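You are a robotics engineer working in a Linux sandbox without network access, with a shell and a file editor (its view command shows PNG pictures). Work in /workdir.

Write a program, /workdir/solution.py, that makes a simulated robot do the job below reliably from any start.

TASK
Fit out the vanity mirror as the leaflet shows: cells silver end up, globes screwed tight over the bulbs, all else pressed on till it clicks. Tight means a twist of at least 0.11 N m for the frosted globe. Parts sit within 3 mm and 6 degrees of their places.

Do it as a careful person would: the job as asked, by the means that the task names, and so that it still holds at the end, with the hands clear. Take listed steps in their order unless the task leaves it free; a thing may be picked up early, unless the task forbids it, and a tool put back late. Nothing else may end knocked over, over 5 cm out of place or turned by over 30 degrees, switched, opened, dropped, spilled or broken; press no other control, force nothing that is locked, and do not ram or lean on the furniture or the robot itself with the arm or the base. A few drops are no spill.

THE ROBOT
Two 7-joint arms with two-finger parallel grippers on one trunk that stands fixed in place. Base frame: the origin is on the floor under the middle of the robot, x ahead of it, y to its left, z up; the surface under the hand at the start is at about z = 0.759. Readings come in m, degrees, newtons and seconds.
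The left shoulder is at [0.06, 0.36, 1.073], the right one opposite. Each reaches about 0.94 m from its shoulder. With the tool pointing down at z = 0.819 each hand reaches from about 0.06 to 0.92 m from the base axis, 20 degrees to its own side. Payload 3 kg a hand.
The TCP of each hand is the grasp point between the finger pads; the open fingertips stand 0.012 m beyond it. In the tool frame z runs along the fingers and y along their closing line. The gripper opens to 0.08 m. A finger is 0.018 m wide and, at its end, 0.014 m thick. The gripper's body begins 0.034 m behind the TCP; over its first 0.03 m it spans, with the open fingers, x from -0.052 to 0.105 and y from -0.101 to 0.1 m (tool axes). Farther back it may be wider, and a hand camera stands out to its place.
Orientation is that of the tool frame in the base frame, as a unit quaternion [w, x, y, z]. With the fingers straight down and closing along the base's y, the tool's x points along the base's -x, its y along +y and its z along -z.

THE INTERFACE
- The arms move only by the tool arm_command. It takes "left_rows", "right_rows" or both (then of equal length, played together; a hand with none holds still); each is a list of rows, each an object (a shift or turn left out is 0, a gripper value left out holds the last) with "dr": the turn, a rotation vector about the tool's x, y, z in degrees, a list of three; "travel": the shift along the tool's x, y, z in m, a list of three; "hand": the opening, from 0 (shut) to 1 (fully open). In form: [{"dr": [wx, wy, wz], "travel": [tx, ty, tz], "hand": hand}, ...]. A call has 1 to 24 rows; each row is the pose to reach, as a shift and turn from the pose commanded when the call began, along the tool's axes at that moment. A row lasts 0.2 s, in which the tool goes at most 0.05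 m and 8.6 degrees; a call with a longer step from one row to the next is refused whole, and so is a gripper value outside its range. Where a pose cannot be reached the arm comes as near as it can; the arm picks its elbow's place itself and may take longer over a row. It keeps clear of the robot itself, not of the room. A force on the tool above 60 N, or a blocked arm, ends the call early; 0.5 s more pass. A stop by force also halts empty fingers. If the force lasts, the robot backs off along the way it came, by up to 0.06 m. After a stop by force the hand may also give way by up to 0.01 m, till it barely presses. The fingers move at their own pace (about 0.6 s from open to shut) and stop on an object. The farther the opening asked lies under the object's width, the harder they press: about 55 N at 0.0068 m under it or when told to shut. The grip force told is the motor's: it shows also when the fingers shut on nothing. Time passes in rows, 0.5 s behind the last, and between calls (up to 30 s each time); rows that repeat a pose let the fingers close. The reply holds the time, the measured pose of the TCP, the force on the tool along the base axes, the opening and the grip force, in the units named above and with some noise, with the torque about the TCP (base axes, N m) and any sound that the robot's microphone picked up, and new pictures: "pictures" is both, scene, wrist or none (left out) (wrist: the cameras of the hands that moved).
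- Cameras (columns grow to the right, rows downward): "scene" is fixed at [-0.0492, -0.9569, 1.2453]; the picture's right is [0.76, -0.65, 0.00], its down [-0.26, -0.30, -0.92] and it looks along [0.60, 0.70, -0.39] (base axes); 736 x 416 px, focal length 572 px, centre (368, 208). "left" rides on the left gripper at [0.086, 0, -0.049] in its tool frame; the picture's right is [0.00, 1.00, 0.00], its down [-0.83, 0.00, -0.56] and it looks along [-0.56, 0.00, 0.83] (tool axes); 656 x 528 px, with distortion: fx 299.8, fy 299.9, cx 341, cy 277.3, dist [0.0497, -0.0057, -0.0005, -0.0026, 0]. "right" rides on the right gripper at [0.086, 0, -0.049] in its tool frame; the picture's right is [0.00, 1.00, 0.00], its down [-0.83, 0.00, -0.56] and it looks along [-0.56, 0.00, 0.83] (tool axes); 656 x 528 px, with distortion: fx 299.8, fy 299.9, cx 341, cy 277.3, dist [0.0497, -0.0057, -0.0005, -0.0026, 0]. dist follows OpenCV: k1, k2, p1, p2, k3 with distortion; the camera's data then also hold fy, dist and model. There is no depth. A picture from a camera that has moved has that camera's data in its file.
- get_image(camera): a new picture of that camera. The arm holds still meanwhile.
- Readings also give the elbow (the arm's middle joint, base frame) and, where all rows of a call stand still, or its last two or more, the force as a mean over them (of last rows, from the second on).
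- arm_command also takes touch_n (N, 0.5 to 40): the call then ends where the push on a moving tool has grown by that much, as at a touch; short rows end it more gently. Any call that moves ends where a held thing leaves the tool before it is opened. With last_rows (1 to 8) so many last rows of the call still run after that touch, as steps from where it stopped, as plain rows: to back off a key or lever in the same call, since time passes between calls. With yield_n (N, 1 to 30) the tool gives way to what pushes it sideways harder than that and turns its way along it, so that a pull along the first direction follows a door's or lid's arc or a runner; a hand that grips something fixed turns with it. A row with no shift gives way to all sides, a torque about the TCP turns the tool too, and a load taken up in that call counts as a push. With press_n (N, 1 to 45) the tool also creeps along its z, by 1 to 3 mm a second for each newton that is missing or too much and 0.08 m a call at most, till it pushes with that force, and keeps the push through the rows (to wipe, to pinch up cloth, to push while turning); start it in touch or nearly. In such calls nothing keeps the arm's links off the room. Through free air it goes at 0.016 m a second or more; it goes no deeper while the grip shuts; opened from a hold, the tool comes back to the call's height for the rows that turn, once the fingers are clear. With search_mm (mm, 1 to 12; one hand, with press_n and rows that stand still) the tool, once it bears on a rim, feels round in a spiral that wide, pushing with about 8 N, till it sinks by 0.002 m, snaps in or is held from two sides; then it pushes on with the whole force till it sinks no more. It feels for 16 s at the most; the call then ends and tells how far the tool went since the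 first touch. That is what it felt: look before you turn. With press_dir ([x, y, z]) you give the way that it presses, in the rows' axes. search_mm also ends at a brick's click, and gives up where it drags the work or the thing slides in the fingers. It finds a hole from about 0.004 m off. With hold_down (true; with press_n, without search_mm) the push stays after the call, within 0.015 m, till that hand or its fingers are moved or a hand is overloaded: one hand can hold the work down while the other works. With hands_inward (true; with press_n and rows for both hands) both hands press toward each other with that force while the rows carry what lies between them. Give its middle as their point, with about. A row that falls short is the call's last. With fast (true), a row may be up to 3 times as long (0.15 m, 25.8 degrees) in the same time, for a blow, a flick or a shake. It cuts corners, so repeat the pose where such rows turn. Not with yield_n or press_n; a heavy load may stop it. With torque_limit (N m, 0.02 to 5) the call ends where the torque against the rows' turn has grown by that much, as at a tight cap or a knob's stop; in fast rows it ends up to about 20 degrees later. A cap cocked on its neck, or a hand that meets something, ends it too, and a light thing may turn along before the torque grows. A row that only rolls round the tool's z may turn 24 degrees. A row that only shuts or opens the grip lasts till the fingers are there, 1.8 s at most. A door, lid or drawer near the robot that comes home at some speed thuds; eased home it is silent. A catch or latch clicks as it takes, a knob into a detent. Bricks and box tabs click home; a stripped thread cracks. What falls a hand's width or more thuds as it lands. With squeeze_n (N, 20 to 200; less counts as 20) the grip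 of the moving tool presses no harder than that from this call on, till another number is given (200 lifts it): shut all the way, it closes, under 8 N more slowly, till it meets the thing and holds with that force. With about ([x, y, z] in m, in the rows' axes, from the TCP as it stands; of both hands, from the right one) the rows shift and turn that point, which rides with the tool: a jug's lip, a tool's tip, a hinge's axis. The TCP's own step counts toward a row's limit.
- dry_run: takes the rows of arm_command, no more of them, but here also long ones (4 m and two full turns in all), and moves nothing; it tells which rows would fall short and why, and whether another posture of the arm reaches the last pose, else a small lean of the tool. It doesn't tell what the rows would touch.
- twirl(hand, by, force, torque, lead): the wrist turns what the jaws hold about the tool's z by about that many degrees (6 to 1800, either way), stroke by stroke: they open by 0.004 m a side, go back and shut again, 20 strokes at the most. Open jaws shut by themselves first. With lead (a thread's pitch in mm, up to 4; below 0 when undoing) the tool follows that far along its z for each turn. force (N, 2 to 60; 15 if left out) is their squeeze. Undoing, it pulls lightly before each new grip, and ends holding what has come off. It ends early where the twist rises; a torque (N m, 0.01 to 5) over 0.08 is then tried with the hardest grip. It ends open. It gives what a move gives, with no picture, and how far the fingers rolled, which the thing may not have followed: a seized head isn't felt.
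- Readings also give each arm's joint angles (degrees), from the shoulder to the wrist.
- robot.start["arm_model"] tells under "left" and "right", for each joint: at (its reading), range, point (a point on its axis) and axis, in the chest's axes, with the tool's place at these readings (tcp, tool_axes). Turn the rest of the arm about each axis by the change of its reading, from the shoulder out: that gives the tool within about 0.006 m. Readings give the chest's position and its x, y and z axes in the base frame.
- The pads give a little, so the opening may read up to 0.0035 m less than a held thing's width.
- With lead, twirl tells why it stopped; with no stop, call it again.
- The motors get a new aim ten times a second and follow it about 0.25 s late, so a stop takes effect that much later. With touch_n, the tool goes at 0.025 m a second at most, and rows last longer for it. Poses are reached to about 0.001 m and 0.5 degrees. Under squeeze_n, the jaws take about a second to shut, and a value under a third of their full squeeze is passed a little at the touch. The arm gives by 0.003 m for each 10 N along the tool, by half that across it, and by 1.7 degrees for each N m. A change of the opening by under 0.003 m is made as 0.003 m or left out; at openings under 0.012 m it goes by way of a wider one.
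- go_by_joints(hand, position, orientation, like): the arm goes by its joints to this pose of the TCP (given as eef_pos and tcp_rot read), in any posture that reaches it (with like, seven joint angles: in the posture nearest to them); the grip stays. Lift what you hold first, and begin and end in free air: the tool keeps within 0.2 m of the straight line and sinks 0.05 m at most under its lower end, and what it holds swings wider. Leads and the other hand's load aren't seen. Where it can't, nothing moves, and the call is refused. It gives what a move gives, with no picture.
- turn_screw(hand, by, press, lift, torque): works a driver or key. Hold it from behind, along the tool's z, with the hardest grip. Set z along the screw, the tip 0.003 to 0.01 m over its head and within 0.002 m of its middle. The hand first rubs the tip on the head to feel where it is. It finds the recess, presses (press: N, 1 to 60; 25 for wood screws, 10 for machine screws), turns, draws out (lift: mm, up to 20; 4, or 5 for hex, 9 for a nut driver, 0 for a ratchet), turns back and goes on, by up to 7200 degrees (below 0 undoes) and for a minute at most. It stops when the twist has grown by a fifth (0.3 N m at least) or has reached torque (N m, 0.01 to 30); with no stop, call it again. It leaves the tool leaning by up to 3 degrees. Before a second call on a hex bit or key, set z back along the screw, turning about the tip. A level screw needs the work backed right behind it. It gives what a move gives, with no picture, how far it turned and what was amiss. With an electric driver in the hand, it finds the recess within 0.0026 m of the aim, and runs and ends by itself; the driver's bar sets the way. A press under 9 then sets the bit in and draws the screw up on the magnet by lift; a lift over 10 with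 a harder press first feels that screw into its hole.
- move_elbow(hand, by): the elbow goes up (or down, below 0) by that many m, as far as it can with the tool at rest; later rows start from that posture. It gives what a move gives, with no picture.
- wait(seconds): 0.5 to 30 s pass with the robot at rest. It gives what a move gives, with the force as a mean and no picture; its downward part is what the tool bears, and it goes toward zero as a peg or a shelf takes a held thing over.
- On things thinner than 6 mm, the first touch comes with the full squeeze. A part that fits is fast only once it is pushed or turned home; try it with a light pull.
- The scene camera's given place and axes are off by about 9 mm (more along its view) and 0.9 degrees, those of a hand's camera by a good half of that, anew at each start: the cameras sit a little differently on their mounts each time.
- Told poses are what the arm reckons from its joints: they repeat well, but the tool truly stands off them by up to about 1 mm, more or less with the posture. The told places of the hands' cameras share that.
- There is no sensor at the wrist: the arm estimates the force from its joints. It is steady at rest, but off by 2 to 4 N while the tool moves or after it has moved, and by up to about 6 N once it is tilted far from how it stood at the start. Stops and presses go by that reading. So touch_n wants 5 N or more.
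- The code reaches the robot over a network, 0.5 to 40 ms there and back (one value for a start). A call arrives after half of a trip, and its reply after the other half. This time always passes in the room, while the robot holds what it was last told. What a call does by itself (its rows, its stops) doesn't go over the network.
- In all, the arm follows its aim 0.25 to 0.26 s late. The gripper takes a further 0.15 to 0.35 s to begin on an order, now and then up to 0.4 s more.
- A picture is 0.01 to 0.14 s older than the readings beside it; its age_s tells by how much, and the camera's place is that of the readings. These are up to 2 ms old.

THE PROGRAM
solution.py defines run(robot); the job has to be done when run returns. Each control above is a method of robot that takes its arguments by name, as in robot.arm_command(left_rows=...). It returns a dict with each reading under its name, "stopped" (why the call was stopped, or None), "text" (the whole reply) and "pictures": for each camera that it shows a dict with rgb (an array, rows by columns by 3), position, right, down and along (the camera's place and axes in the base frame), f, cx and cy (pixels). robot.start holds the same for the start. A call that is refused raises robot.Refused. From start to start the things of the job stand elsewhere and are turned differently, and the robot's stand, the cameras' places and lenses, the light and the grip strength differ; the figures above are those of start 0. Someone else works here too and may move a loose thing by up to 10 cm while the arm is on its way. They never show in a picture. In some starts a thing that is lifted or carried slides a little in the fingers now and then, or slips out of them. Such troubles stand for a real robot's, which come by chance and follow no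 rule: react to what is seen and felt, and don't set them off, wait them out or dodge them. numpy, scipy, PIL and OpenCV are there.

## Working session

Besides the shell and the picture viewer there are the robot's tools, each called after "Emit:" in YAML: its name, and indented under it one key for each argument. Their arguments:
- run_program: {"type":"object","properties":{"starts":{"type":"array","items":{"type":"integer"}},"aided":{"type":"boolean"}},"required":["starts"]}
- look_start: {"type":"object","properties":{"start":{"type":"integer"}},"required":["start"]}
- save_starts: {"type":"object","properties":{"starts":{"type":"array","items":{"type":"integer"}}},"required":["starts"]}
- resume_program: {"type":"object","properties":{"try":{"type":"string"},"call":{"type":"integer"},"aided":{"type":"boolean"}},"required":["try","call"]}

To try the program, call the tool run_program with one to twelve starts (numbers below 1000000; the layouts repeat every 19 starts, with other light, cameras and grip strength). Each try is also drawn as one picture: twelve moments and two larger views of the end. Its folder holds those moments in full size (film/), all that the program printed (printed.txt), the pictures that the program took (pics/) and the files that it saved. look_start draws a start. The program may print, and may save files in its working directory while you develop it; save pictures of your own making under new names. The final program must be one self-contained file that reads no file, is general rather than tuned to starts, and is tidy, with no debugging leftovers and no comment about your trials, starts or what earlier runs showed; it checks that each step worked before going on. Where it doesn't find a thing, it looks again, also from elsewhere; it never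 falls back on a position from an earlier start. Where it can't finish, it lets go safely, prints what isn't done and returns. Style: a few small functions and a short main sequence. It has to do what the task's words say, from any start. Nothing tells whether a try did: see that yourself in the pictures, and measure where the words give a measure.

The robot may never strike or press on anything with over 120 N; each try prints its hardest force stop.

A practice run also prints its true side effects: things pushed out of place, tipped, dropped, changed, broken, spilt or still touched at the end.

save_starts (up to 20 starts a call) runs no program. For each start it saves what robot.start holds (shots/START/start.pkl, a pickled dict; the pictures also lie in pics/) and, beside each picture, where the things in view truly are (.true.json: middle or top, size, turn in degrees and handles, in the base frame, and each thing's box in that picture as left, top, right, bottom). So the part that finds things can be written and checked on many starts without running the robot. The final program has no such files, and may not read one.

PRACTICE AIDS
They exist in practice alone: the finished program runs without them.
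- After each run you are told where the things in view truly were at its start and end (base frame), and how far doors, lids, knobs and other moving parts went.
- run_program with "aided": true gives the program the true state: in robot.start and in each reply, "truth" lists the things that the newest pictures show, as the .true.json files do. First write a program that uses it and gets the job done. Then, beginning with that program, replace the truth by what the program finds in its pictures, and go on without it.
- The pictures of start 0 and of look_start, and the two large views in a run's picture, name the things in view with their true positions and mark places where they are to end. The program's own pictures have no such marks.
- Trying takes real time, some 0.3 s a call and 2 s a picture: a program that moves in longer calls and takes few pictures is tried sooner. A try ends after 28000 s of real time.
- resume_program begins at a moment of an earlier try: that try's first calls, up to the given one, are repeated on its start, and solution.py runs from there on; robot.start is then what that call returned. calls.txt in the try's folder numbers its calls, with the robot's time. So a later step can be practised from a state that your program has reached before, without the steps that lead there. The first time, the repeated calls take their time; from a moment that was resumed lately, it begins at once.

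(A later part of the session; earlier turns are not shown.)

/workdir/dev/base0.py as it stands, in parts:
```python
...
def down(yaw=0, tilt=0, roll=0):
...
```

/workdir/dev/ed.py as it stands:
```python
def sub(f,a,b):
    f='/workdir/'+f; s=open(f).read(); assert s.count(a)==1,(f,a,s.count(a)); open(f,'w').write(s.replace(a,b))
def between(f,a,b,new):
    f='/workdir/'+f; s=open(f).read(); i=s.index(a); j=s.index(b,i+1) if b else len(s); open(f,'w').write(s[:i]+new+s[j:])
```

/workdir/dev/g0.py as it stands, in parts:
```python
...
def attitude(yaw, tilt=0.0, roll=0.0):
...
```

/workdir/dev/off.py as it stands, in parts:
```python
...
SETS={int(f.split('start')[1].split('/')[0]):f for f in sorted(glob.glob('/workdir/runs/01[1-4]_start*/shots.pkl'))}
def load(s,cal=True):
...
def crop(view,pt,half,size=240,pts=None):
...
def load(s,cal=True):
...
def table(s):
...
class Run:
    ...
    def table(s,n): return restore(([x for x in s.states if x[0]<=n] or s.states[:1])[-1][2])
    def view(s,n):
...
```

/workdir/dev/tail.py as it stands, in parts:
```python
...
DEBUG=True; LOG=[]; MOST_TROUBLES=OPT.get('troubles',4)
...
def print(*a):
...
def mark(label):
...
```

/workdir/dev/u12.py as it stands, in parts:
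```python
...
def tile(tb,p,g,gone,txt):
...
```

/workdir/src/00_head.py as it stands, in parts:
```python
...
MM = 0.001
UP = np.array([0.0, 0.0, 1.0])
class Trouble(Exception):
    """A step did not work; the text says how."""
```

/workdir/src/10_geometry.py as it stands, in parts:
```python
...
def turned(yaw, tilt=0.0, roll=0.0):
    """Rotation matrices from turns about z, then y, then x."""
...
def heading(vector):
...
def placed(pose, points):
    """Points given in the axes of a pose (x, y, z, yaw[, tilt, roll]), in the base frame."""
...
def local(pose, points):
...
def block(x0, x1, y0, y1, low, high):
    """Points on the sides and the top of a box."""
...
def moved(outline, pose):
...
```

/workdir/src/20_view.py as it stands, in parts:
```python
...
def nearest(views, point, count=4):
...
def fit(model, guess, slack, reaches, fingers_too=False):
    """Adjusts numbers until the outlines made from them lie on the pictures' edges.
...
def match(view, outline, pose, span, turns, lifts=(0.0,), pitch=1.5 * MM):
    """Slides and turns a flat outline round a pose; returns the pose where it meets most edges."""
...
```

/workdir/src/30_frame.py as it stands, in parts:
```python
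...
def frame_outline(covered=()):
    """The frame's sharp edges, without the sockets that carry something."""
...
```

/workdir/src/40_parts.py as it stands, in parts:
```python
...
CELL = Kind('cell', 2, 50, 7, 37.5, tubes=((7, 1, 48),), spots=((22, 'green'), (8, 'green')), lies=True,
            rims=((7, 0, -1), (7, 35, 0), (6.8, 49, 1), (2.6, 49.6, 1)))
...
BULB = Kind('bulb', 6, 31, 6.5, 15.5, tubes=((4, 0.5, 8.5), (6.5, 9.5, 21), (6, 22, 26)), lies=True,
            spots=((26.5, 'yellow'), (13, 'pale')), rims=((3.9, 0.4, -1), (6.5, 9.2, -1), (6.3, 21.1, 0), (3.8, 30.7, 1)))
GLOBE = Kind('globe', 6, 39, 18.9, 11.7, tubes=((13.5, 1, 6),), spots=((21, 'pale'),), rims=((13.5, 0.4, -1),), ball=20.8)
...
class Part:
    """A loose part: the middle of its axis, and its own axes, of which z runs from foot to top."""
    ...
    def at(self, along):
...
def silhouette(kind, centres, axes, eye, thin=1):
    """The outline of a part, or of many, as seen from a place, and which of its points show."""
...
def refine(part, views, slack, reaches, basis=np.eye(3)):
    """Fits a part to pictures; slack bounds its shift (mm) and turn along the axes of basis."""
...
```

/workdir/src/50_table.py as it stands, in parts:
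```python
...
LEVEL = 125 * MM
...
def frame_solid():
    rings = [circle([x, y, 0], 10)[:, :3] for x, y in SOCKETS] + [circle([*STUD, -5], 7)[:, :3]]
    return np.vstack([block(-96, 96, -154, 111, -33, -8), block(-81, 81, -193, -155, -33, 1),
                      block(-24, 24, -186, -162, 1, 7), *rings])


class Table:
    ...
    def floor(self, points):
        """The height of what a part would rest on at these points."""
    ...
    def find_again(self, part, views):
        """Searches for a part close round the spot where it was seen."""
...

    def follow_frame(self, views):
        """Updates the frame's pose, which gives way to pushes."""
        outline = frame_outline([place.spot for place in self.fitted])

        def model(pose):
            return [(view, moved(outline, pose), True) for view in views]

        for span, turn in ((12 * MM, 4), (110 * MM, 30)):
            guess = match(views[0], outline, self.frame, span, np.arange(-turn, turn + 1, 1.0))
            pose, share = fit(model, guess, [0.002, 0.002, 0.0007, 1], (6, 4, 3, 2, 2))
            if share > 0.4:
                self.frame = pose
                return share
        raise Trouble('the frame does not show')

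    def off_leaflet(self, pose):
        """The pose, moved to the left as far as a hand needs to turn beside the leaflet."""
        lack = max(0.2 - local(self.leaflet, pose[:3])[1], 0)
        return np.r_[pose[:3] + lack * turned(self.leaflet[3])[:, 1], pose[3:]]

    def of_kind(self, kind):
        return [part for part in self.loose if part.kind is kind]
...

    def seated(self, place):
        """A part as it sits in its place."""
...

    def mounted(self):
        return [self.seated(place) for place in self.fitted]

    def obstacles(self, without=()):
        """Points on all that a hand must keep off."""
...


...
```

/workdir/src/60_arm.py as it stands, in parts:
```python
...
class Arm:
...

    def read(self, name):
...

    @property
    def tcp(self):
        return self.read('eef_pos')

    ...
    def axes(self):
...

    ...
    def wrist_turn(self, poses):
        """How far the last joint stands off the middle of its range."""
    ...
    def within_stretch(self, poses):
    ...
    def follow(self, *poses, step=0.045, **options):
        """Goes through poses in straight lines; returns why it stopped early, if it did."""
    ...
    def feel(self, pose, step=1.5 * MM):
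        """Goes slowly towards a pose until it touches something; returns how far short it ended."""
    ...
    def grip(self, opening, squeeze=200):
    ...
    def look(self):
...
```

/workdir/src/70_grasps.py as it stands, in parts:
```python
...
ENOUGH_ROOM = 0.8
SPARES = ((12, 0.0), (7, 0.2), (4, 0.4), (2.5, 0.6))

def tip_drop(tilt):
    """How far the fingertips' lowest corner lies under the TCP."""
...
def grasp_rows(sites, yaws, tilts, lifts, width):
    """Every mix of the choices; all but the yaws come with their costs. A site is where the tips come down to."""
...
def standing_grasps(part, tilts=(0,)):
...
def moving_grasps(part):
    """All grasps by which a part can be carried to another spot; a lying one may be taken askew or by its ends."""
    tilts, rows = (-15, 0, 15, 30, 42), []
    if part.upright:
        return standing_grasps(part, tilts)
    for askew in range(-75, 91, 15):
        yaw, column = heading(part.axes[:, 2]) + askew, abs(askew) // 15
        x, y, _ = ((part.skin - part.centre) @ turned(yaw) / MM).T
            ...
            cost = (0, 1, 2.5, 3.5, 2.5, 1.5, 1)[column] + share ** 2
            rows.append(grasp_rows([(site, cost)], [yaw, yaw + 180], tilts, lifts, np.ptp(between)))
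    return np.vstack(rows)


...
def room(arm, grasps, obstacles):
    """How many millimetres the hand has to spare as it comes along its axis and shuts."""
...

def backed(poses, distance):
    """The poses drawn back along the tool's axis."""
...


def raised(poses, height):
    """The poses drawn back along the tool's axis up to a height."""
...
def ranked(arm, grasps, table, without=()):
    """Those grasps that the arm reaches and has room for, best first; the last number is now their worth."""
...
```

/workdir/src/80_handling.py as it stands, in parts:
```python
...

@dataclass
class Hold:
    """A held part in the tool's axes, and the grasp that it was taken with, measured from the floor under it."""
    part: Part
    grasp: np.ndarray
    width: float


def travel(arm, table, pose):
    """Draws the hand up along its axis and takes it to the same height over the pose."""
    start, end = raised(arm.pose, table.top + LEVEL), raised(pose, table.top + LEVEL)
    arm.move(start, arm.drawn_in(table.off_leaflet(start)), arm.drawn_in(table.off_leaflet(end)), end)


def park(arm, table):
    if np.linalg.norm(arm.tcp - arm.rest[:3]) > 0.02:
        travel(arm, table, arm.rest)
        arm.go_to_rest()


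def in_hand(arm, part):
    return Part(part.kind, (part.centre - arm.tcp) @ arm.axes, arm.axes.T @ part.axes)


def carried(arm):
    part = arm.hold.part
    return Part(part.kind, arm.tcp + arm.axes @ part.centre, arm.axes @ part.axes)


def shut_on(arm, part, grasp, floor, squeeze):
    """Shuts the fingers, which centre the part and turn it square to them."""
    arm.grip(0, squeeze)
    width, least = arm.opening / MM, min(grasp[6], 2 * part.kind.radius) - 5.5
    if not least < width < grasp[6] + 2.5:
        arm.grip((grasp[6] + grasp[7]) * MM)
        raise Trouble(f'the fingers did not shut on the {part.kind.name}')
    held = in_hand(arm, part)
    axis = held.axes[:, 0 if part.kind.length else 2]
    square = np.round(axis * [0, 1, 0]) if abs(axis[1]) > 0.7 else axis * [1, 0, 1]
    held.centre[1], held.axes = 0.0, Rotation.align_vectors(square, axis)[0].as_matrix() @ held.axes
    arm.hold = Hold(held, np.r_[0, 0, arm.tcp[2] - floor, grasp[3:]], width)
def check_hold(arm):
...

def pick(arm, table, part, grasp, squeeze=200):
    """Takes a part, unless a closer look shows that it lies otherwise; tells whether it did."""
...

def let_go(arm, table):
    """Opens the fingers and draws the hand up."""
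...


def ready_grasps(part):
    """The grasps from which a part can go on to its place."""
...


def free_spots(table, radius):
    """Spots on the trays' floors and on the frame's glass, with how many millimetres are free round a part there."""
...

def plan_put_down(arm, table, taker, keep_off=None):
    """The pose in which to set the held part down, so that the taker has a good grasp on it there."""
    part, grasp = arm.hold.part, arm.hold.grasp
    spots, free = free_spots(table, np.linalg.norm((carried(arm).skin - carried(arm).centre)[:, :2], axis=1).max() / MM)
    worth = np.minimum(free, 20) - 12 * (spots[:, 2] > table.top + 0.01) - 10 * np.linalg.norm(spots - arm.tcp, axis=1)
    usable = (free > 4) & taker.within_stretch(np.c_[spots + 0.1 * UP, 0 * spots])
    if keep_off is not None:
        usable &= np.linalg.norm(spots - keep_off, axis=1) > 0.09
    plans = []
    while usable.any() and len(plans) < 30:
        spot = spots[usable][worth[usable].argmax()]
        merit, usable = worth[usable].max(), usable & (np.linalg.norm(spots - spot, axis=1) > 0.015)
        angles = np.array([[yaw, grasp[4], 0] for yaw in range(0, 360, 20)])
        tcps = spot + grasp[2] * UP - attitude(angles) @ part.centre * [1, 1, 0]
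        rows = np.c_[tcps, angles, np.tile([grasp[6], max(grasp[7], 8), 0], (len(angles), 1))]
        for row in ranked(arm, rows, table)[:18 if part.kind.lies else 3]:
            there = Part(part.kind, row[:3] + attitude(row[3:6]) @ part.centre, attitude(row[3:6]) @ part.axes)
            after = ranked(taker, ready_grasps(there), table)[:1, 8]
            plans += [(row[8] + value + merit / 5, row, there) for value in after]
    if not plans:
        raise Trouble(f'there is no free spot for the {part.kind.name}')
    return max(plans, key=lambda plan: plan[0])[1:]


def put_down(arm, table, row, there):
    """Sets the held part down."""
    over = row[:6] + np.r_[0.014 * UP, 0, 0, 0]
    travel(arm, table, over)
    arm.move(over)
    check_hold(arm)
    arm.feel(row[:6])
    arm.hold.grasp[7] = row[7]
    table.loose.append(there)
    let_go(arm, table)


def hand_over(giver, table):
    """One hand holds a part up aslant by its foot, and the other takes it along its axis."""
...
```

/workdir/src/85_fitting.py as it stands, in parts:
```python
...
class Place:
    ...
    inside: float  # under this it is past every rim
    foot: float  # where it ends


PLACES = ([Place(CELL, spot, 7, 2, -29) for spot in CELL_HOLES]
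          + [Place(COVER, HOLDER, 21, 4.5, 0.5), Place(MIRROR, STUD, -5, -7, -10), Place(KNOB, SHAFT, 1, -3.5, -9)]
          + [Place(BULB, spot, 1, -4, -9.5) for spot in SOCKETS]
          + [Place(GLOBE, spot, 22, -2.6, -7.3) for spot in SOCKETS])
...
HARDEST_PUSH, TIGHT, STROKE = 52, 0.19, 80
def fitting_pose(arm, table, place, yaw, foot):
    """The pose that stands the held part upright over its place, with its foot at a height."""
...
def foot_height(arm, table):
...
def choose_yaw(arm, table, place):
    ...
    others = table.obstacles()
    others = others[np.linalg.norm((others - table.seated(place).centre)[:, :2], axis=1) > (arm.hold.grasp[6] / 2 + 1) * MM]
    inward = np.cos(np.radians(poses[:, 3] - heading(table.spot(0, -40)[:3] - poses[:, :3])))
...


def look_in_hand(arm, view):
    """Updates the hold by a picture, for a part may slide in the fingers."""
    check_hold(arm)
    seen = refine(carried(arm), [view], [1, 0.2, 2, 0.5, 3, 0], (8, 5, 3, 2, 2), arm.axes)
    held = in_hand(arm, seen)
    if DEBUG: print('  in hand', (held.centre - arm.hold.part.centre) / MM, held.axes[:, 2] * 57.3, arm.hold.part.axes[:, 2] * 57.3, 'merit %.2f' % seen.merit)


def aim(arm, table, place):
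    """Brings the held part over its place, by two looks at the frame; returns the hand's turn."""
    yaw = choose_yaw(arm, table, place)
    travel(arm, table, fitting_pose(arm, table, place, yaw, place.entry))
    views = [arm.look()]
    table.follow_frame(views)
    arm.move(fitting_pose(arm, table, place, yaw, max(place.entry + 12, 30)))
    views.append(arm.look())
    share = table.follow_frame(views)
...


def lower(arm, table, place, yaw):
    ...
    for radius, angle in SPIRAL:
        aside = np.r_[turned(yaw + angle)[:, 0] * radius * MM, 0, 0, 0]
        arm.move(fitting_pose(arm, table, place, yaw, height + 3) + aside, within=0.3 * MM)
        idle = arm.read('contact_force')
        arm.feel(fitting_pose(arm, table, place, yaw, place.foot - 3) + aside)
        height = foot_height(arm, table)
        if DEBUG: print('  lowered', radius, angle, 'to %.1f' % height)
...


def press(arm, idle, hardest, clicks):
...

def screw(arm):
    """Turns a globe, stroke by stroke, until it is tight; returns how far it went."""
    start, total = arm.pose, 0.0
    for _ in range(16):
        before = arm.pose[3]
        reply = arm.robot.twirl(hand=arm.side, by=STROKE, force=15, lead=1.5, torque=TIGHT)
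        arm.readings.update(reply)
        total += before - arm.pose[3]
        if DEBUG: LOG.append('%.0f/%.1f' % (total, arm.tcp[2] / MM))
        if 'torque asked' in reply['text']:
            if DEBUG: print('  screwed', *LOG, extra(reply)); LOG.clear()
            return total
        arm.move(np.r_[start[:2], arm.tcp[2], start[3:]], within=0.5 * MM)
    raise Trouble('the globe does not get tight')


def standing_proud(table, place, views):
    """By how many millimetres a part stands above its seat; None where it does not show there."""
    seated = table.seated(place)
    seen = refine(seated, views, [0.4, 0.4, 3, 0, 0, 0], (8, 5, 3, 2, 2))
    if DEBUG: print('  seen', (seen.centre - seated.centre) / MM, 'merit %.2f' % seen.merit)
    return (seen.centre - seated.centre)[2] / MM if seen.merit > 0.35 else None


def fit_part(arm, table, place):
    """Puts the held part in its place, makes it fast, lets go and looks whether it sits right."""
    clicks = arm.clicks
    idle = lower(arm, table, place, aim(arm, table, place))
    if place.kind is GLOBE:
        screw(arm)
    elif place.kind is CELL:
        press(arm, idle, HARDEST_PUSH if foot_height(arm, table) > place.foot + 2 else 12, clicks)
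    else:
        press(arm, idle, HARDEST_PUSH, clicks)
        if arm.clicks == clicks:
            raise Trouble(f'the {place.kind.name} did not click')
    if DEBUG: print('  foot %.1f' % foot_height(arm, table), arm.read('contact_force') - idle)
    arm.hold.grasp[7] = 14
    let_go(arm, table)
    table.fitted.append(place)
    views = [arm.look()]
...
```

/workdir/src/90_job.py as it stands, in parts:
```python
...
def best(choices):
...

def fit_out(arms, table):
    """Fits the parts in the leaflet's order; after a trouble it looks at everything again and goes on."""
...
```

View /workdir/v/a.png

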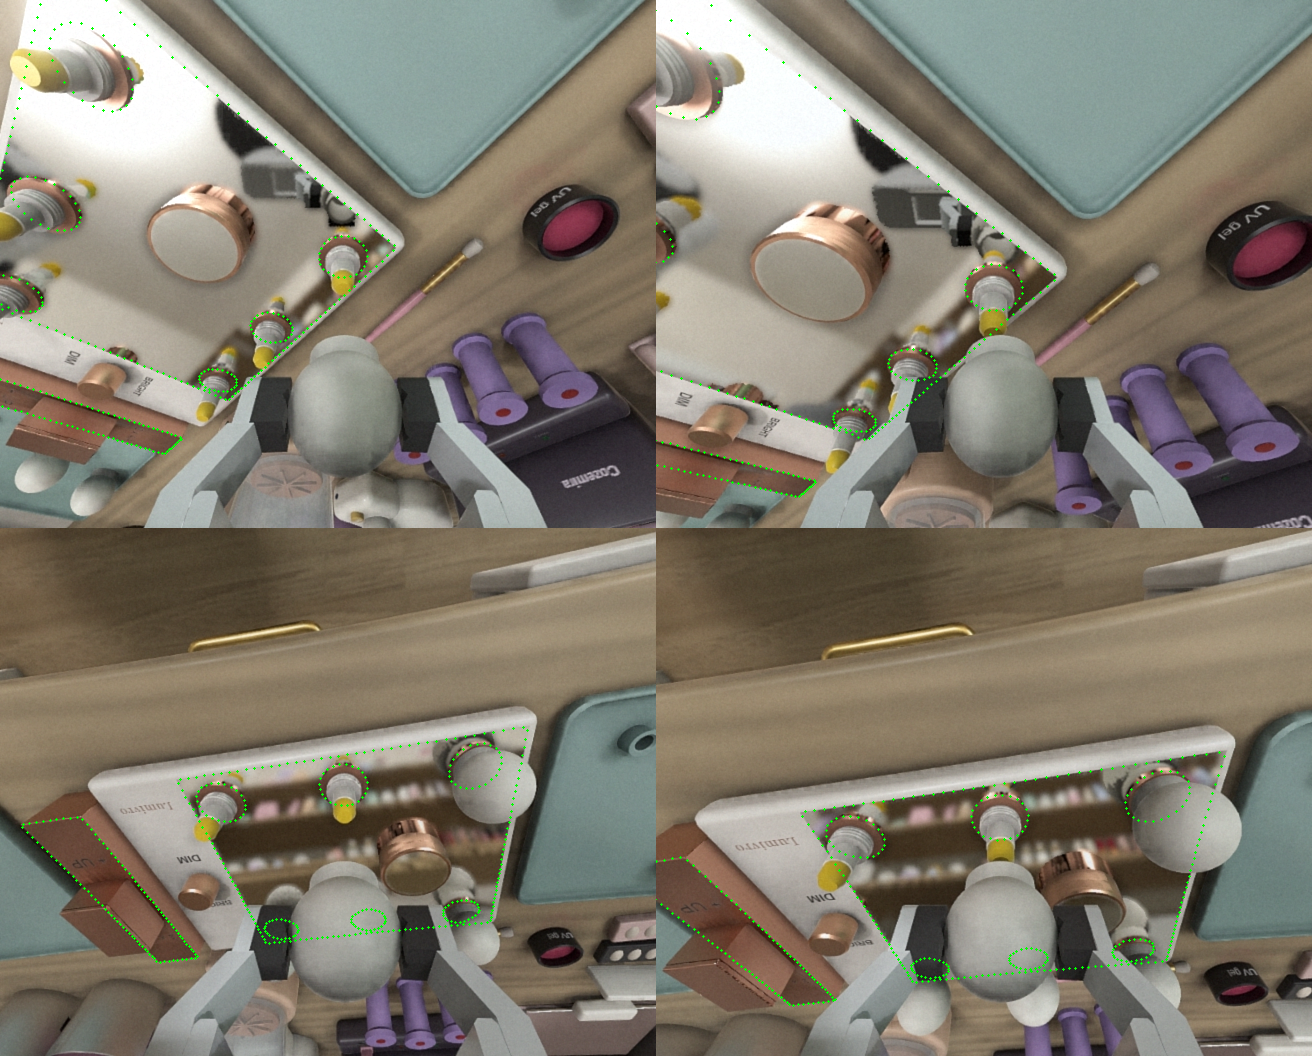

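```bash
cd /workdir && python - <<'E'
exec(open('/workdir/dev/ed.py').read())
between('src/50_table.py',"    def follow_frame","    def off_leaflet",'''    def follow_frame(self, views):
        """Updates the frame's pose, which gives way to pushes, by its own edges and those of the parts on it."""
        uppermost = {place.spot: place for place in self.fitted if place.kind is not CELL}
        outline = frame_outline(uppermost)

        def model(pose):
            parts = [place.seated(pose) for place in uppermost.values()]
            return ([(view, moved(outline, pose), True) for view in views]
                    + [(view, *silhouette(part.kind, part.centre, part.axes, view.eye)) for part in parts for view in views])

        guesses, fits = [self.frame], []
        for span, turn in ((12 * MM, 4), (110 * MM, 30)):
            guesses += [match(view, outline, self.frame, span, np.arange(-turn, turn + 1, 1.0)) for view in views]
            fits += [fit(model, guess, [0.002, 0.002, 0.0007, 1], (8, 6, 4, 3, 2, 2)) for guess in guesses[len(fits):]]
            pose, share = max(fits, key=lambda result: result[1])
            if share > 0.4:
                self.frame = pose
                return share
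        raise Trouble('the frame does not show')

''')
between('src/50_table.py',"    def seated","    def obstacles",'''    def mounted(self):
        return [place.seated(self.frame) for place in self.fitted]

''')
sub('src/85_fitting.py',"""    foot: float  # where it ends
""","""    foot: float  # where it ends

    def seated(self, frame):
        return Part(self.kind, placed(frame, np.r_[self.spot, self.foot + self.kind.height / 2] * MM), turned(frame[3]))
""")
s=open('/workdir/src/85_fitting.py').read().replace('table.seated(place)','place.seated(table.frame)'); open('/workdir/src/85_fitting.py','w').write(s)
E
cat > dev/u15.py <<'E'
exec(open('/workdir/dev/off.py').read())
np.set_printoptions(precision=1)
for name in sys.argv[1:]:
    r=Run(name); ns=list(r.looks); fr=r.states[0][2]['frame']; f0=fr
    for i,n in enumerate(ns):
        if r.looks[n]['hold'] and r.looks[ns[i-1]]['hold']:
            t=r.table(n)
            if len(t.fitted)<9: continue
            t.frame=fr; t0=time.time(); a=t.follow_frame([r.view(ns[i-1]),r.view(n)]); fa=t.frame; t.fitted=PLACES[:len(t.fitted)+1]
            b=t.follow_frame([r.view(ns[i+1])]); fr=t.frame
            print(len(t.fitted)-1,(fa-f0)*[1e3,1e3,1e3,1],'%.2f'%a,(fr-f0)*[1e3,1e3,1e3,1],'%.2f'%b,'%.1fs'%(time.time()-t0),end=''); standing_proud(t,t.fitted[-1],[r.view(ns[i+1])])
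E
python dev/u15.py 019_start38 019_start39
```

```text
9 [ 0.2  1.   0.4 -0.1] 0.60 [ 0.1  0.8  0.4 -0.1] 0.67 1.5s  seen [-0.  -0.2  1.2] merit 0.57
10 [ 0.   0.9  0.6 -0. ] 0.55 [ 0.   0.7  0.3 -0. ] 0.59 1.7s  seen [ 0.  -0.1  0.8] merit 0.66
11 [ 0.3  0.1  0.2 -0.2] 0.62 [ 0.7  0.3  0.5 -0.1] 0.61 1.7s  seen [ 0.   0.  -0.4] merit 0.90
12 [-0.3  0.3  0.3 -0.2] 0.54 [-0.3 -0.1  0.4 -0.1] 0.57 1.8s  seen [ 0.   0.2 -0.6] merit 0.82
13 [-0.6  0.3 -0.2 -0.2] 0.59 [-0.2 -0.6  0.1 -0.3] 0.69 1.7s  seen [-0.2  0.1 -0.1] merit 0.88
14 [-0.1  0.1  0.5 -0.4] 0.50 [-4.7  1.6 -0.2  0.9] 0.64 1.7s  seen [-0.1  0.2 -0.1] merit 0.84
15 [-5.3  1.9  0.3  1.1] 0.53 [-10.1   1.7  -0.1   1.3] 0.68 1.7s  seen [-0.   0.2 -0.1] merit 0.86
16 [-10.8   1.9  -0.    1.3] 0.56 [-11.    1.6   0.1   1.1] 0.67 1.6s  seen [-0.1  0.3 -0.1] merit 0.80
9 [ 0.1  0.2  0.1 -0.1] 0.67 [-0.   0.2  0.2 -0. ] 0.70 1.5s  seen [ 0.  -0.   0.9] merit 0.68
10 [-0.2  0.6 -0.   0.1] 0.61 [-0.2  0.2  0.1 -0. ] 0.64 1.7s  seen [-0.  -0.   0.6] merit 0.76
11 [-0.  -0.1  0.1  0. ] 0.65 [0.3 0.6 0.6 0. ] 0.68 1.8s  seen [ 0.1  0.  -0.8] merit 0.88
12 [0.1 0.3 0.2 0. ] 0.63 [ 0.5  0.2  0.3 -0.1] 0.60 1.7s  seen [-0.   0.1 -0.9] merit 0.96
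13 [ 0.1 -0.  -0.2 -0. ] 0.68 [ 0.2  0.4 -0.3  0. ] 0.73 1.7s  seen [-0.2  0.1 -0.3] merit 0.90
14 [ 0.3  0.4  0.1 -0. ] 0.55 [-0.5  0.7  0.1  0.2] 0.69 1.7s  seen [ 0.3  0.1 -0.4] merit 0.80
15 [-0.5  0.4  0.   0.2] 0.60 [-1.4  0.8 -0.3  0.2] 0.68 1.7s  seen [-0.   0.2 -0.1] merit 0.88
16 [-1.6  0.6 -0.   0.2] 0.63 [-1.6  0.8 -0.2  0.1] 0.72 1.6s  seen [-0.   0.2 -0.1] merit 0.80
```

```bash
cd /workdir && python - <<'E'
exec(open('/workdir/dev/ed.py').read())
sub('src/50_table.py',"block(-96, 96, -154, 111, -33, -8)","block(-96, 96, -154, 111, -33, -10)")
E
cat > dev/u16.py <<'E'
exec(open('/workdir/dev/off.py').read())
np.set_printoptions(precision=0)
class Rb: start={}
arms=make_arms(Rb)
r=Run('019_start41'); t=r.table(704); b=t.of_kind(BULB)[0]; vs=nearest([r.view(n) for n in list(r.looks)[-9:]],b.centre,3)
cv2.imwrite('v/a.png',np.hstack([crop(v,b.centre,.11,380) for v in vs]))
for s in SETS:
    t=table(s); t.fitted=PLACES[:5]; t.loose=[p for p in t.loose if p.kind in (BULB,GLOBE)]; out=[]
    for p in t.of_kind(BULB):
        m=best(moves(arms,t,p)); out.append('%.1f'%m.worth if m else 'NONE%s'%(local(t.frame,p.centre)/MM))
    print(s,s%19,out)
E
time python dev/u16.py
```

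```text
20 1 ['5.2', '3.2', '2.2', '-0.8', '0.6', '8.5']
24 5 ['-0.4', '-0.0', '5.0', '4.4', '3.7', '0.8']
19 0 ['-0.6', '4.3', '4.4', '3.5', '2.4', '8.5']
21 2 ['1.2', '4.3', '1.4', '2.9', '1.5', '1.0']
22 3 ['7.3', '3.7', '1.1', '0.7', '0.3', 'NONE[ 124. -487.  -27.]']
25 6 ['1.9', '2.3', '-0.6', '2.5', '-2.3', '0.0']
28 9 ['1.6', '4.8', '4.4', '3.8', '-0.5', '0.8']
29 10 ['2.1', '4.7', '4.6', '1.1', '3.3', '-1.1']
31 12 ['2.3', '-1.3', '2.8', '3.5', '1.1', '3.2']
34 15 ['6.2', '3.0', '2.1', '1.8', '3.2', '2.0']
36 17 ['-2.7', '4.7', '0.9', '2.8', '-0.0', '7.1']
37 18 ['0.0', '4.5', '7.4', '3.5', '8.0', '1.1']
0 0 ['0.4', '4.4', '4.4', '3.4', '2.1', '8.5']
1 1 ['0.6', '2.0', '2.6', '5.1', '-0.5', '8.5']
real	1m55.194s
user	1m53.913s
sys	0m0.667s
```

View /workdir/v/a.png

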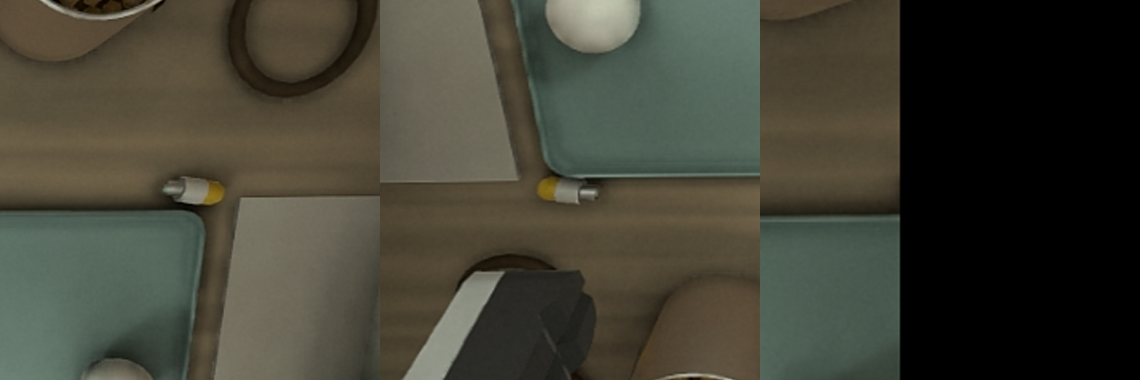

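```bash
cd /workdir && for s in 38 39 40 41; do grep "in hand" runs/019_start$s/log.txt | sed 's/.*in hand //; s/\] \[.*merit/]/' | tr -s ' ' | tr '\n' ' '; echo; done; grep -B4 -A2 "not where" runs/019_start41/log.txt | cut -c1-330; grep -h "pressed" runs/019_start*/log.txt | awk '{print $(NF-1)}' | tr -d ']' | tr '\n' ' '
```

```text
[-0.8 0.3 -0.3] 0.67 [ 0.1 -0.2 -0.9] 0.65 [-0.4 -0. -0.6] 0.91 [-0.3 -0.1 -0.1] 0.74 [ 0.2 -0.1 -1.1] 0.78 [ 0.4 0.2 -0. ] 0.75 [-0.7 0.1 0.2] 0.72 [-0.7 0. 0.9] 0.75 [-0.4 -0.1 0.2] 0.73 [-0.2 -0. 0.8] 0.78 [-0.4 0.2 0.4] 0.73 [-0.7 -0.1 0. ] 0.71 [ 0.7 -0. -0.3] 0.94 [ 0.7 0.1 -0.3] 1.00 [ 0.3 -0.1 0.3] 0.94 [0.2 0. 0.3] 0.88 [0.1 0.3 0.9] 0.97 
[ 0.6 0.1 -0.5] 0.69 [-0.4 0.4 0.2] 0.68 [ 0.5 -0.1 -0.7] 0.97 [ 0.3 -0.1 -0.3] 0.68 [ 0.4 0. -0.6] 0.72 [-0.2 0.1 0.1] 0.77 [-0.3 0.1 -0.2] 0.87 [-0. 0.1 0.4] 0.78 [-0.1 -0.1 0.1] 0.85 [-0.3 0.2 0.5] 0.85 [-0.1 0.2 0.2] 0.92 [ 0.1 -0. 0.5] 0.89 [-0. 0.1 0.3] 0.85 [ 0.3 -0.1 0.1] 1.00 [0. 0. 0.2] 0.88 [0.1 0.1 0.7] 0.91 [-0. 0.1 -0. ] 0.97 
[-0.2 0.1 0.3] 0.73 [-0.1 0.2 -0.8] 0.80 [-0.1 0.1 -0.7] 1.00 [-0.2 -0.1 -0.2] 0.73 [ 0.1 -0. -0.5] 0.88 [-0.6 0.1 0.2] 0.72 [-0.3 -0.1 0. ] 0.90 [-0.1 0. 0.3] 0.88 [-0.3 0.2 0.3] 0.79 [-0.4 0.1 -0.4] 0.84 
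[-0.3 -0.1 -0.3] 0.72 [-0.1 0. -1. ] 0.74 [-0.3 -0.3 -0.5] 0.97 [ 0.2 -0.1 -1.1] 0.74 [-0. -0.1 -0.5] 0.89 [-0.4 0.1 0.5] 0.85 [-0.1 -0.1 0.2] 0.84 [-0.3 -0.1 0.4] 0.80 [-0.3 0.1 0.1] 0.78 [-0.2 -0. 0.1] 0.78 
  pick right bulb shift [2.3 1.4 0.1] turn 15.5 merit 0.46 grasp [110.    0.    0.   13.   12.    5.4]
 move right bulb lying [  12.2 -359.4  -21.8] worth 7.9 ready True
    [286] mark
   joints [  6.5   6.    8.1 159.4  -2.2  14.5 -93.1]
the bulb is not where it was seen
   untwisted left [-13.4 -60.   -0.5 158.5  -0.2  81.5 -13.7]
  LOOSE [('glo', 0.89, 15, 200), ('glo', 0.89, 20, 360), ('glo', 0.86, 18, 280), ('glo', 0.85, 14, -289), ('glo', 0.82, 86, -285), ('bul', 0.79, 52, -437), ('glo', 0.74, 15, -449), ('bul', 0.7, -52, 176), ('bul', 0.69, 122, -484), ('bul', 0.69, -50, 247), ('bul', 0.64, -44, 390)]
14.1 16.5 39.1 37.7 12.1 16.5 23.7  34.5  21.3 12.5 14.9 38.8  6.9 16.7 18.9 21.8 31.8 24.6 25.7 13.5  19.9 32.2 16.3 24.3  9.1 16.5 15.1 14.8  25.4 15.6 36.6 33.2 37.2 36.3 20.8 18.3 
```

```bash
cd /workdir && python - <<'E'
exec(open('/workdir/dev/ed.py').read())
# grasps
sub('src/70_grasps.py',"SPARES = (","TILTS = (-15, 0, 15, 30, 42)\nSPARES = (")
sub('src/70_grasps.py',"""    tilts, rows = (-15, 0, 15, 30, 42), []
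    if part.upright:
        return standing_grasps(part, tilts)
""","""    if part.upright:
        return standing_grasps(part, TILTS)
    rows = []
""")
sub('src/70_grasps.py',"""[yaw, yaw + 180], tilts, lifts, np.ptp(between)))
    return np.vstack(rows)
""",'''[yaw, yaw + 180], TILTS, lifts, np.ptp(between)))
    return np.vstack(rows)


def dragging_grasps(part):
    """Poses in which the gap between the fingertips rides on top of a lying part."""
    yaws = heading(part.axes[:, 2]) + np.array([0, 180])
    rows = grasp_rows([(part.centre, 0)], yaws, TILTS, [(part.kind.radius - 0.5, 0)], 0)
    return rows[rows[:, 7] == 7]
''')
# handling
between('src/80_handling.py',"def pick(","def let_go(",'''def come_down_on(arm, table, part, grasp):
    """Takes the open hand to a part, as a closer look shows it. Returns that part; None if it lies otherwise."""
    park(arm.partner, table)
    if arm.twisted:
        park(arm, table)
    arm.grip((grasp[6] + grasp[7]) * MM)
    travel(arm, table, grasp[:6])
    views = [arm.look()]
    arm.move(backed(grasp, 0.045))
    views.append(arm.look())
    seen = table.find_again(part, views)
    if seen is None or seen.merit < 0.35:
        raise Trouble(f'the {part.kind.name} is not where it was seen')
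    axis = 0 if part.kind.length else 2
    shift, turn = seen.centre - part.centre, (heading(seen.axes[:, axis]) - heading(part.axes[:, axis]) + 180) % 360 - 180
    turn = (turn + 90) % 180 - 90 if part.kind.length else turn * (not part.upright)
    if DEBUG: print('  pick', arm.side, part.kind.name, 'shift', shift / MM, 'turn %.1f merit %.2f' % (turn, seen.merit), 'grasp', grasp[3:], 'lift %.1f' % ((grasp[2] - tip_drop(grasp[4]) - table.floor(seen.centre)) / MM))
    table.loose[table.loose.index(part)] = seen
    if np.linalg.norm(shift) > 3 * MM or abs(turn) > 10 or seen.upright != part.upright:
        return None
    pose = np.r_[seen.centre + turned(turn) @ (grasp[:3] - part.centre), grasp[3] + turn, grasp[4:6]]
    table.tried.append(pose)
    arm.move(backed(pose, 0.034), within=0.4 * MM)
    short = arm.feel(pose)
    if DEBUG: print('   short %.1f' % (short / MM))
    if short > 3 * MM:
        raise Trouble(f'the hand met something on its way to the {part.kind.name}')
    return seen


def lift(arm, table, part, grasp, squeeze):
    shut_on(arm, part, grasp, table.floor(part.centre), squeeze)
    table.loose.remove(part)
    arm.move(shifted(arm.pose, 0.014 * UP))
    check_hold(arm)
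    table.tried.pop()


''')
sub('src/70_grasps.py',"def backed(",'''def shifted(pose, shift):
    return np.r_[pose[:3] + shift, pose[3:]]


def backed(''')
between('src/80_handling.py',"def plan_put_down(","def hand_over(",'''def plan_put_down(arm, table, taker, keep_off=None):
    """The pose in which to set the held part down, so that the taker has a good grasp on it there."""
    part, grasp = arm.hold.part, arm.hold.grasp
    spots, free = free_spots(table, np.linalg.norm((carried(arm).skin - carried(arm).centre)[:, :2], axis=1).max() / MM)
    worth = np.minimum(free, 20) / 5 - 2.5 * (spots[:, 2] > table.top + 0.01) - 2 * np.linalg.norm(spots - arm.tcp, axis=1)
    worth -= 8 * ~taker.within_stretch(np.c_[spots + 0.1 * UP, 0 * spots]) + 4 * ~arm.within_stretch(np.c_[spots, 0 * spots])
    usable = (free > 4) & (keep_off is None or np.linalg.norm(spots - keep_off, axis=1) > 0.09)
    angles, plans = np.array([[yaw, grasp[4], 0] for yaw in range(0, 360, 20)]), []
    while usable.any() and sum(plan[0] > 5 for plan in plans) < 20 and len(plans) < 200:
        spot = spots[usable][worth[usable].argmax()]
        merit, usable = worth[usable].max(), usable & (np.linalg.norm(spots - spot, axis=1) > 0.015)
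        tcps = spot + grasp[2] * UP - attitude(angles) @ part.centre * [1, 1, 0]
        for row in ranked(arm, np.c_[tcps, angles, np.tile([grasp[6], max(grasp[7], 8), 0], (len(angles), 1))], table):
            there = Part(part.kind, row[:3] + attitude(row[3:6]) @ part.centre, attitude(row[3:6]) @ part.axes, 1.0)
            after = ranked(taker, ready_grasps(there), table)[:, 8].max(initial=-10)
            plans.append((row[8] + after + merit, row, there))
    if not plans:
        raise Trouble(f'there is no free spot for the {part.kind.name}')
    return max(plans, key=lambda plan: plan[0])[1:]


def put_down(arm, table, taker, keep_off=None):
    row, there = plan_put_down(arm, table, taker, keep_off)
    over = shifted(row[:6], 0.02 * UP)
    travel(arm, table, over)
    arm.move(over)
    check_hold(arm)
    if arm.feel(row[:6]) > 9 * MM:
        table.tried.append(row[:6])
        raise Trouble(f'the {there.kind.name} met something on its way down')
    table.loose.append(there)
    let_go(arm, table, row[7])


''')
between('src/80_handling.py',"def let_go(","def ready_grasps(",'''def let_go(arm, table, spare):
    """Opens the fingers by some millimetres and draws the hand up."""
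    arm.grip((arm.hold.grasp[6] + spare) * MM)
    arm.hold = None
    arm.move(raised(arm.pose, table.top + LEVEL))


''')
open('/workdir/src/80_handling.py','a').write('''def drag(arm, table, part, grasp):
    """Presses lightly on a lying part that no grasp fits, and draws it to where there is more room."""
    obstacles, plans = table.obstacles([part]), []
    fence = obstacles[obstacles[:, 2] > part.centre[2] - 2 * MM]
    spine = np.array([part.at(along) for along in np.linspace(5, part.kind.height - 5, 5)])

    def gap(shift):
        return np.linalg.norm((fence - (spine + shift)[:, None])[..., :2], axis=2).min() / MM - part.kind.radius

    for angle in range(0, 360, 15):
        for length in range(5, 65, 5):
            shift = turned(grasp[3] + angle)[:, 0] * length * MM
            hand = ranked(arm, shifted(np.r_[arm.pose, grasp[6:]], shift + MM * UP)[None], table, [part])
            if not len(hand) or gap(shift) < min(gap(0), 2) - 0.7 or local(table.frame, part.centre + shift)[0] < -0.12:
                break
            plans.append((min(gap(shift), 24) + length / 15, shift))
    if not plans:
        raise Trouble(f'the {part.kind.name} is hemmed in')
    shift, start = max(plans, key=lambda plan: plan[0])[1], shifted(arm.pose, -3 * MM * UP)
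    if DEBUG: print('  drag', shift / MM, gap(0), gap(shift))
    arm.follow(start, shifted(start, shift), shifted(start, shift + 8 * MM * UP), step=3 * MM)
    part.centre = part.centre + shift


''')
# fitting
between('src/85_fitting.py',"def look_in_hand(","def aim(",'''def look_in_hand(arm, view):
    """Updates the hold by a picture, where the part has slid in the fingers."""
    check_hold(arm)
    part = carried(arm)
    guesses = [Part(part.kind, part.centre - slide * MM * UP, part.axes) for slide in (0, 3, 6, 9)]
    seen = max((refine(guess, [view], [1, 0.2, 2, 0.5, 3, 0], (8, 5, 3, 2, 2), arm.axes) for guess in guesses),
               key=lambda seen: seen.merit)
    if DEBUG: print('  in hand', (seen.centre - part.centre) @ arm.axes / MM, seen.axes[:, 2] @ arm.axes[:, :2] * 57.3, 'merit %.2f' % seen.merit)
    if seen.merit < 0.35:
        raise Trouble(f'the {part.kind.name} does not show in the fingers')
    if np.linalg.norm(seen.centre - part.centre) > 1.7 * MM or seen.axes[:, 2] @ part.axes[:, 2] < np.cos(np.radians(3)):
        arm.hold.part = in_hand(arm, seen)
        if DEBUG: print('slid', part.kind.name)


''')
sub('src/85_fitting.py',"""    table.follow_frame(views)
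    arm.move(fitting_pose""","""    table.follow_frame(views)
    look_in_hand(arm, views[0])
    arm.move(fitting_pose""")
sub('src/85_fitting.py',"""        aside = np.r_[turned(yaw + angle)[:, 0] * radius * MM, 0, 0, 0]
        arm.move(fitting_pose(arm, table, place, yaw, height + 3) + aside, within=0.3 * MM)
        idle = arm.read('contact_force')
        arm.feel(fitting_pose(arm, table, place, yaw, place.foot - 3) + aside)
""","""        aside = turned(yaw + angle)[:, 0] * radius * MM
        arm.move(shifted(fitting_pose(arm, table, place, yaw, height + 3), aside), within=0.3 * MM)
        idle = arm.read('contact_force')
        arm.feel(shifted(fitting_pose(arm, table, place, yaw, place.foot - 3), aside))
""")
between('src/85_fitting.py',"def screw(",None,'''def screw(arm):
    """Turns a globe, stroke by stroke, until it is tight; one that binds at once is taken off again."""
    start = arm.pose
    for stroke in range(16):
        tight = 'rose to the torque' in arm.twirl(STROKE, TIGHT)
        if tight and stroke < 2:
            arm.move(np.r_[arm.tcp, start[3] - STROKE, start[4:]])
            arm.twirl(-3 * STROKE, 2 * TIGHT)
            raise Trouble('the globe binds on its thread')
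        if tight:
            if DEBUG: print('  screwed', stroke * STROKE + start[3] - arm.pose[3])
            return
        arm.move(np.r_[start[:2], start[2] - 0.3 * MM * min(stroke + 1, 6), start[3:]], within=0.5 * MM)
    raise Trouble('the globe does not get tight')


def sits(table, place, views):
    """Whether the pictures show a part all the way down in its place."""
    seated = place.seated(table.frame)
    seen = refine(seated, views, [0.4, 0.4, 3, 0, 0, 0], (8, 5, 3, 2, 2))
    if DEBUG: print('  seen', (seen.centre - seated.centre) / MM, 'merit %.2f' % seen.merit)
    return seen.merit > 0.3 and np.linalg.norm(seen.centre - seated.centre) < 3 * MM


def fit_part(arm, table, place):
    """Puts the held part in its place, makes it fast, lets go and looks whether it sits right."""
    clicks = arm.clicks
    idle = lower(arm, table, place, aim(arm, table, place))
    if place.kind is GLOBE:
        screw(arm)
    elif place.kind is CELL:
        press(arm, idle, HARDEST_PUSH if foot_height(arm, table) > place.foot + 2 else 12, clicks)
    else:
        press(arm, idle, HARDEST_PUSH, clicks)
        if arm.clicks == clicks:
            raise Trouble(f'the {place.kind.name} did not click')
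    if DEBUG: print('  foot %.1f' % foot_height(arm, table), arm.read('contact_force') - idle)
    let_go(arm, table, 14)
    for turn in (0, 50, 50):
        arm.move(arm.pose - [0, 0, 0, turn * np.sign(arm.wrist_turn(arm.pose) + 25), 0, 0])
        views = [arm.look()]
        table.follow_frame(views)
        if sits(table, place, views):
            return table.fitted.append(place)
    raise Trouble(f'the {place.kind.name} does not sit in its place')


''')
sub('src/60_arm.py',"""    @property
    def rest(self):""","""    def twirl(self, by, torque):
        self.readings.update(self.robot.twirl(hand=self.side, by=by, force=15, lead=1.5 * by / abs(by), torque=torque))
        return self.readings['text']

    @property
    def rest(self):""")
between('src/90_job.py',"@dataclass","def fit_out(",'''@dataclass
class Move:
    """A way to take hold of a part, and what for: to 'fit' it, to 'carry' it to a better spot or to 'drag' it free."""
    worth: float
    purpose: str
    arm: Arm
    part: Part
    grasp: np.ndarray
    keep_off: np.ndarray = None


def taker_of(arms, part):
    return arms[0] if part.upright else arms[1]


def best(moves):
    return max(filter(None, moves), key=lambda move: move.worth, default=None)


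def best_move(arms, table, part, without=()):
    """The best way to take hold of a part, supposing that some others were gone."""
    move, doubt = None, 20 * max(0.55 - part.merit, 0)
    ways = [('fit', 3, ready_grasps, [taker_of(arms, part)]), ('carry', 0, moving_grasps, arms),
            ('drag', -7.5, dragging_grasps, [] if part.upright else arms)]
    for purpose, bonus, grasps, hands in ways:
        if move is None or move.worth < 5 + bonus - doubt:
            move = best([move] + [Move(grasp[8] + bonus - doubt, purpose, arm, part, grasp)
                                  for arm in hands for grasp in ranked(arm, grasps(part), table, [part, *without])[:1]])
    return move


def next_move(arms, table, kind):
    """The best move on a part of a kind, or on a neighbour that is in its way."""
    parts = table.of_kind(kind)
    move = best(best_move(arms, table, part) for part in parts)
    for part, other in itertools.product(parts, table.loose):
        if (move is None or move.worth < 1.5) and 0 < np.linalg.norm(other.centre - part.centre) < 0.07:
            first, then = best_move(arms, table, other), best_move(arms, table, part, [other])
            if first and then and first.purpose != 'drag':
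                worth = min(first.worth, then.worth) - 2
                move = best([move, Move(worth, 'carry', first.arm, other, first.grasp, part.centre)])
    if move is None:
        raise Trouble(f'no {kind.name} can be taken' if parts else f'no {kind.name} shows')
    return move


def fetch(arms, table, kind):
    """Gets a part of a kind into the left hand, top first."""
    for _ in range(10):
        move = next_move(arms, table, kind)
        if DEBUG: print(' move', move.arm.side, move.part.kind.name, 'upright' if move.part.upright else 'lying', local(table.frame, move.part.centre) / MM, 'worth %.1f' % move.worth, move.purpose); mark('move')
        arm, part = move.arm, come_down_on(move.arm, table, move.part, move.grasp)
        if part and move.purpose == 'drag':
            drag(arm, table, part, move.grasp)
        elif part and move.purpose == 'carry':
            lift(arm, table, part, move.grasp, 200 if part.upright else 20)
            put_down(arm, table, taker_of(arms, part), move.keep_off)
        elif part:
            lift(arm, table, part, move.grasp, 200)
            return hand_over(arm, table) if arm is arms[1] else None
    raise Trouble(f'no {kind.name} comes to hand')


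def clear_hands(arms, table):
    """Draws the hands back, sets down what they hold and takes them out of the way."""
    for arm in sorted(arms, key=lambda arm: arm.hold is not None):
        if arm.tcp[2] < table.top + 0.2:
            arm.follow(backed(arm.pose, 0.06), step=0.01)
        for _ in range(3):
            try:
                if arm.hold:
                    check_hold(arm)
                    put_down(arm, table, taker_of(arms, arm.hold.rested))
                park(arm, table)
            except Trouble as trouble:
                print(trouble)


''')
sub('src/80_handling.py',"""    width: float

""",'''    width: float

    @property
    def rested(self):
        """The part, turned as it will be when it is set down."""
        return Part(self.part.kind, self.part.centre, attitude(self.grasp[3:6]) @ self.part.axes)

''')
E
grep -n "mark" runs/019_start41/log.txt | tail -3; grep -n "PLACE 10" runs/019_start41/log.txt | head -1; python - <<'E'
import pickle
L=pickle.load(open('/workdir/runs/019_start41/log.pkl','rb')); print([(s[0],s[2]['fitted']) for s in L['states']][-3:])
E
python mk.py 019_start41:704 troubles=1 upto=12
```

```text
177:    [582] mark
181:    [590] mark
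205:    [704] mark
193:PLACE 10 bulb (-69, -78) t 1064.4
[(582, 9), (590, 9), (704, 10)]
built 1518 lines
```

Emit:
resume_program:
  try: "019_start41"
  call: 704

```text
start 41: the program ran to its end; ended at 1250 s after 28 calls; force stops 0; side effects: none; picture: runs/020_start41/film.png
truly, at the start (base frame, m): vanity mirror frame middle [0.487, 0.065, 0.782], turned -103.0 degrees; battery cell middle [0.676, 0.441, 0.792], turned 157.0 degrees; battery cell middle [0.655, 0.332, 0.792], turned 31.0 degrees; small bulb middle [0.556, -0.153, 0.768], turned 167.0 degrees; small bulb middle [0.488, 0.288, 0.773], turned 92.0 degrees; small bulb middle [0.503, -0.395, 0.768], turned -111.0 degrees; small bulb middle [0.505, 0.357, 0.773], turned 47.0 degrees; small bulb middle [0.375, -0.101, 0.768], turned -173.0 degrees; frosted globe middle [0.599, 0.451, 0.786], turned -105.0 degrees; frosted globe middle [0.443, -0.179, 0.786], turned -103.0 degrees; frosted globe middle [0.578, 0.373, 0.786], turned -105.0 degrees; frosted globe middle [0.515, -0.192, 0.786], turned 99.0 degrees; frosted globe middle [0.557, 0.296, 0.786], turned -105.0 degrees; frosted globe middle [0.406, -0.335, 0.786], turned -103.0 degrees; battery cover middle [0.617, 0.28, 0.779], turned -105.0 degrees; dimmer knob middle [0.371, -0.215, 0.775], turned -50.0 degrees
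truly, at the end (base frame, m): vanity mirror frame middle [0.486, 0.066, 0.782], turned -103.0 degrees; small bulb middle [0.447, 0.198, 0.801], turned -81.0 degrees; small bulb middle [0.581, 0.166, 0.801], turned -100.0 degrees; small bulb middle [0.545, 0.014, 0.801], turned -119.0 degrees; small bulb middle [0.503, -0.395, 0.768], turned -111.0 degrees; small bulb middle [0.429, 0.122, 0.801], turned -70.0 degrees; small bulb middle [0.563, 0.09, 0.801], turned 147.0 degrees; frosted globe middle [0.598, 0.45, 0.786], turned -104.0 degrees; frosted globe middle [0.443, -0.179, 0.786], turned -103.0 degrees; frosted globe middle [0.578, 0.372, 0.786], turned -104.0 degrees; frosted globe middle [0.515, -0.192, 0.786], turned 99.0 degrees; frosted globe middle [0.558, 0.295, 0.786], turned -105.0 degrees; frosted globe middle [0.406, -0.335, 0.786], turned -103.0 degrees; battery cover middle [0.455, -0.063, 0.808], turned -103.0 degrees; dimmer knob middle [0.468, -0.011, 0.793], turned -10.0 degrees; magnifying mirror middle [0.505, 0.144, 0.792], turned -34.0 degrees
[704] no bulb can be taken | [732] no bulb can be taken | [732] END fitted 10 calls 732 looks 9
```

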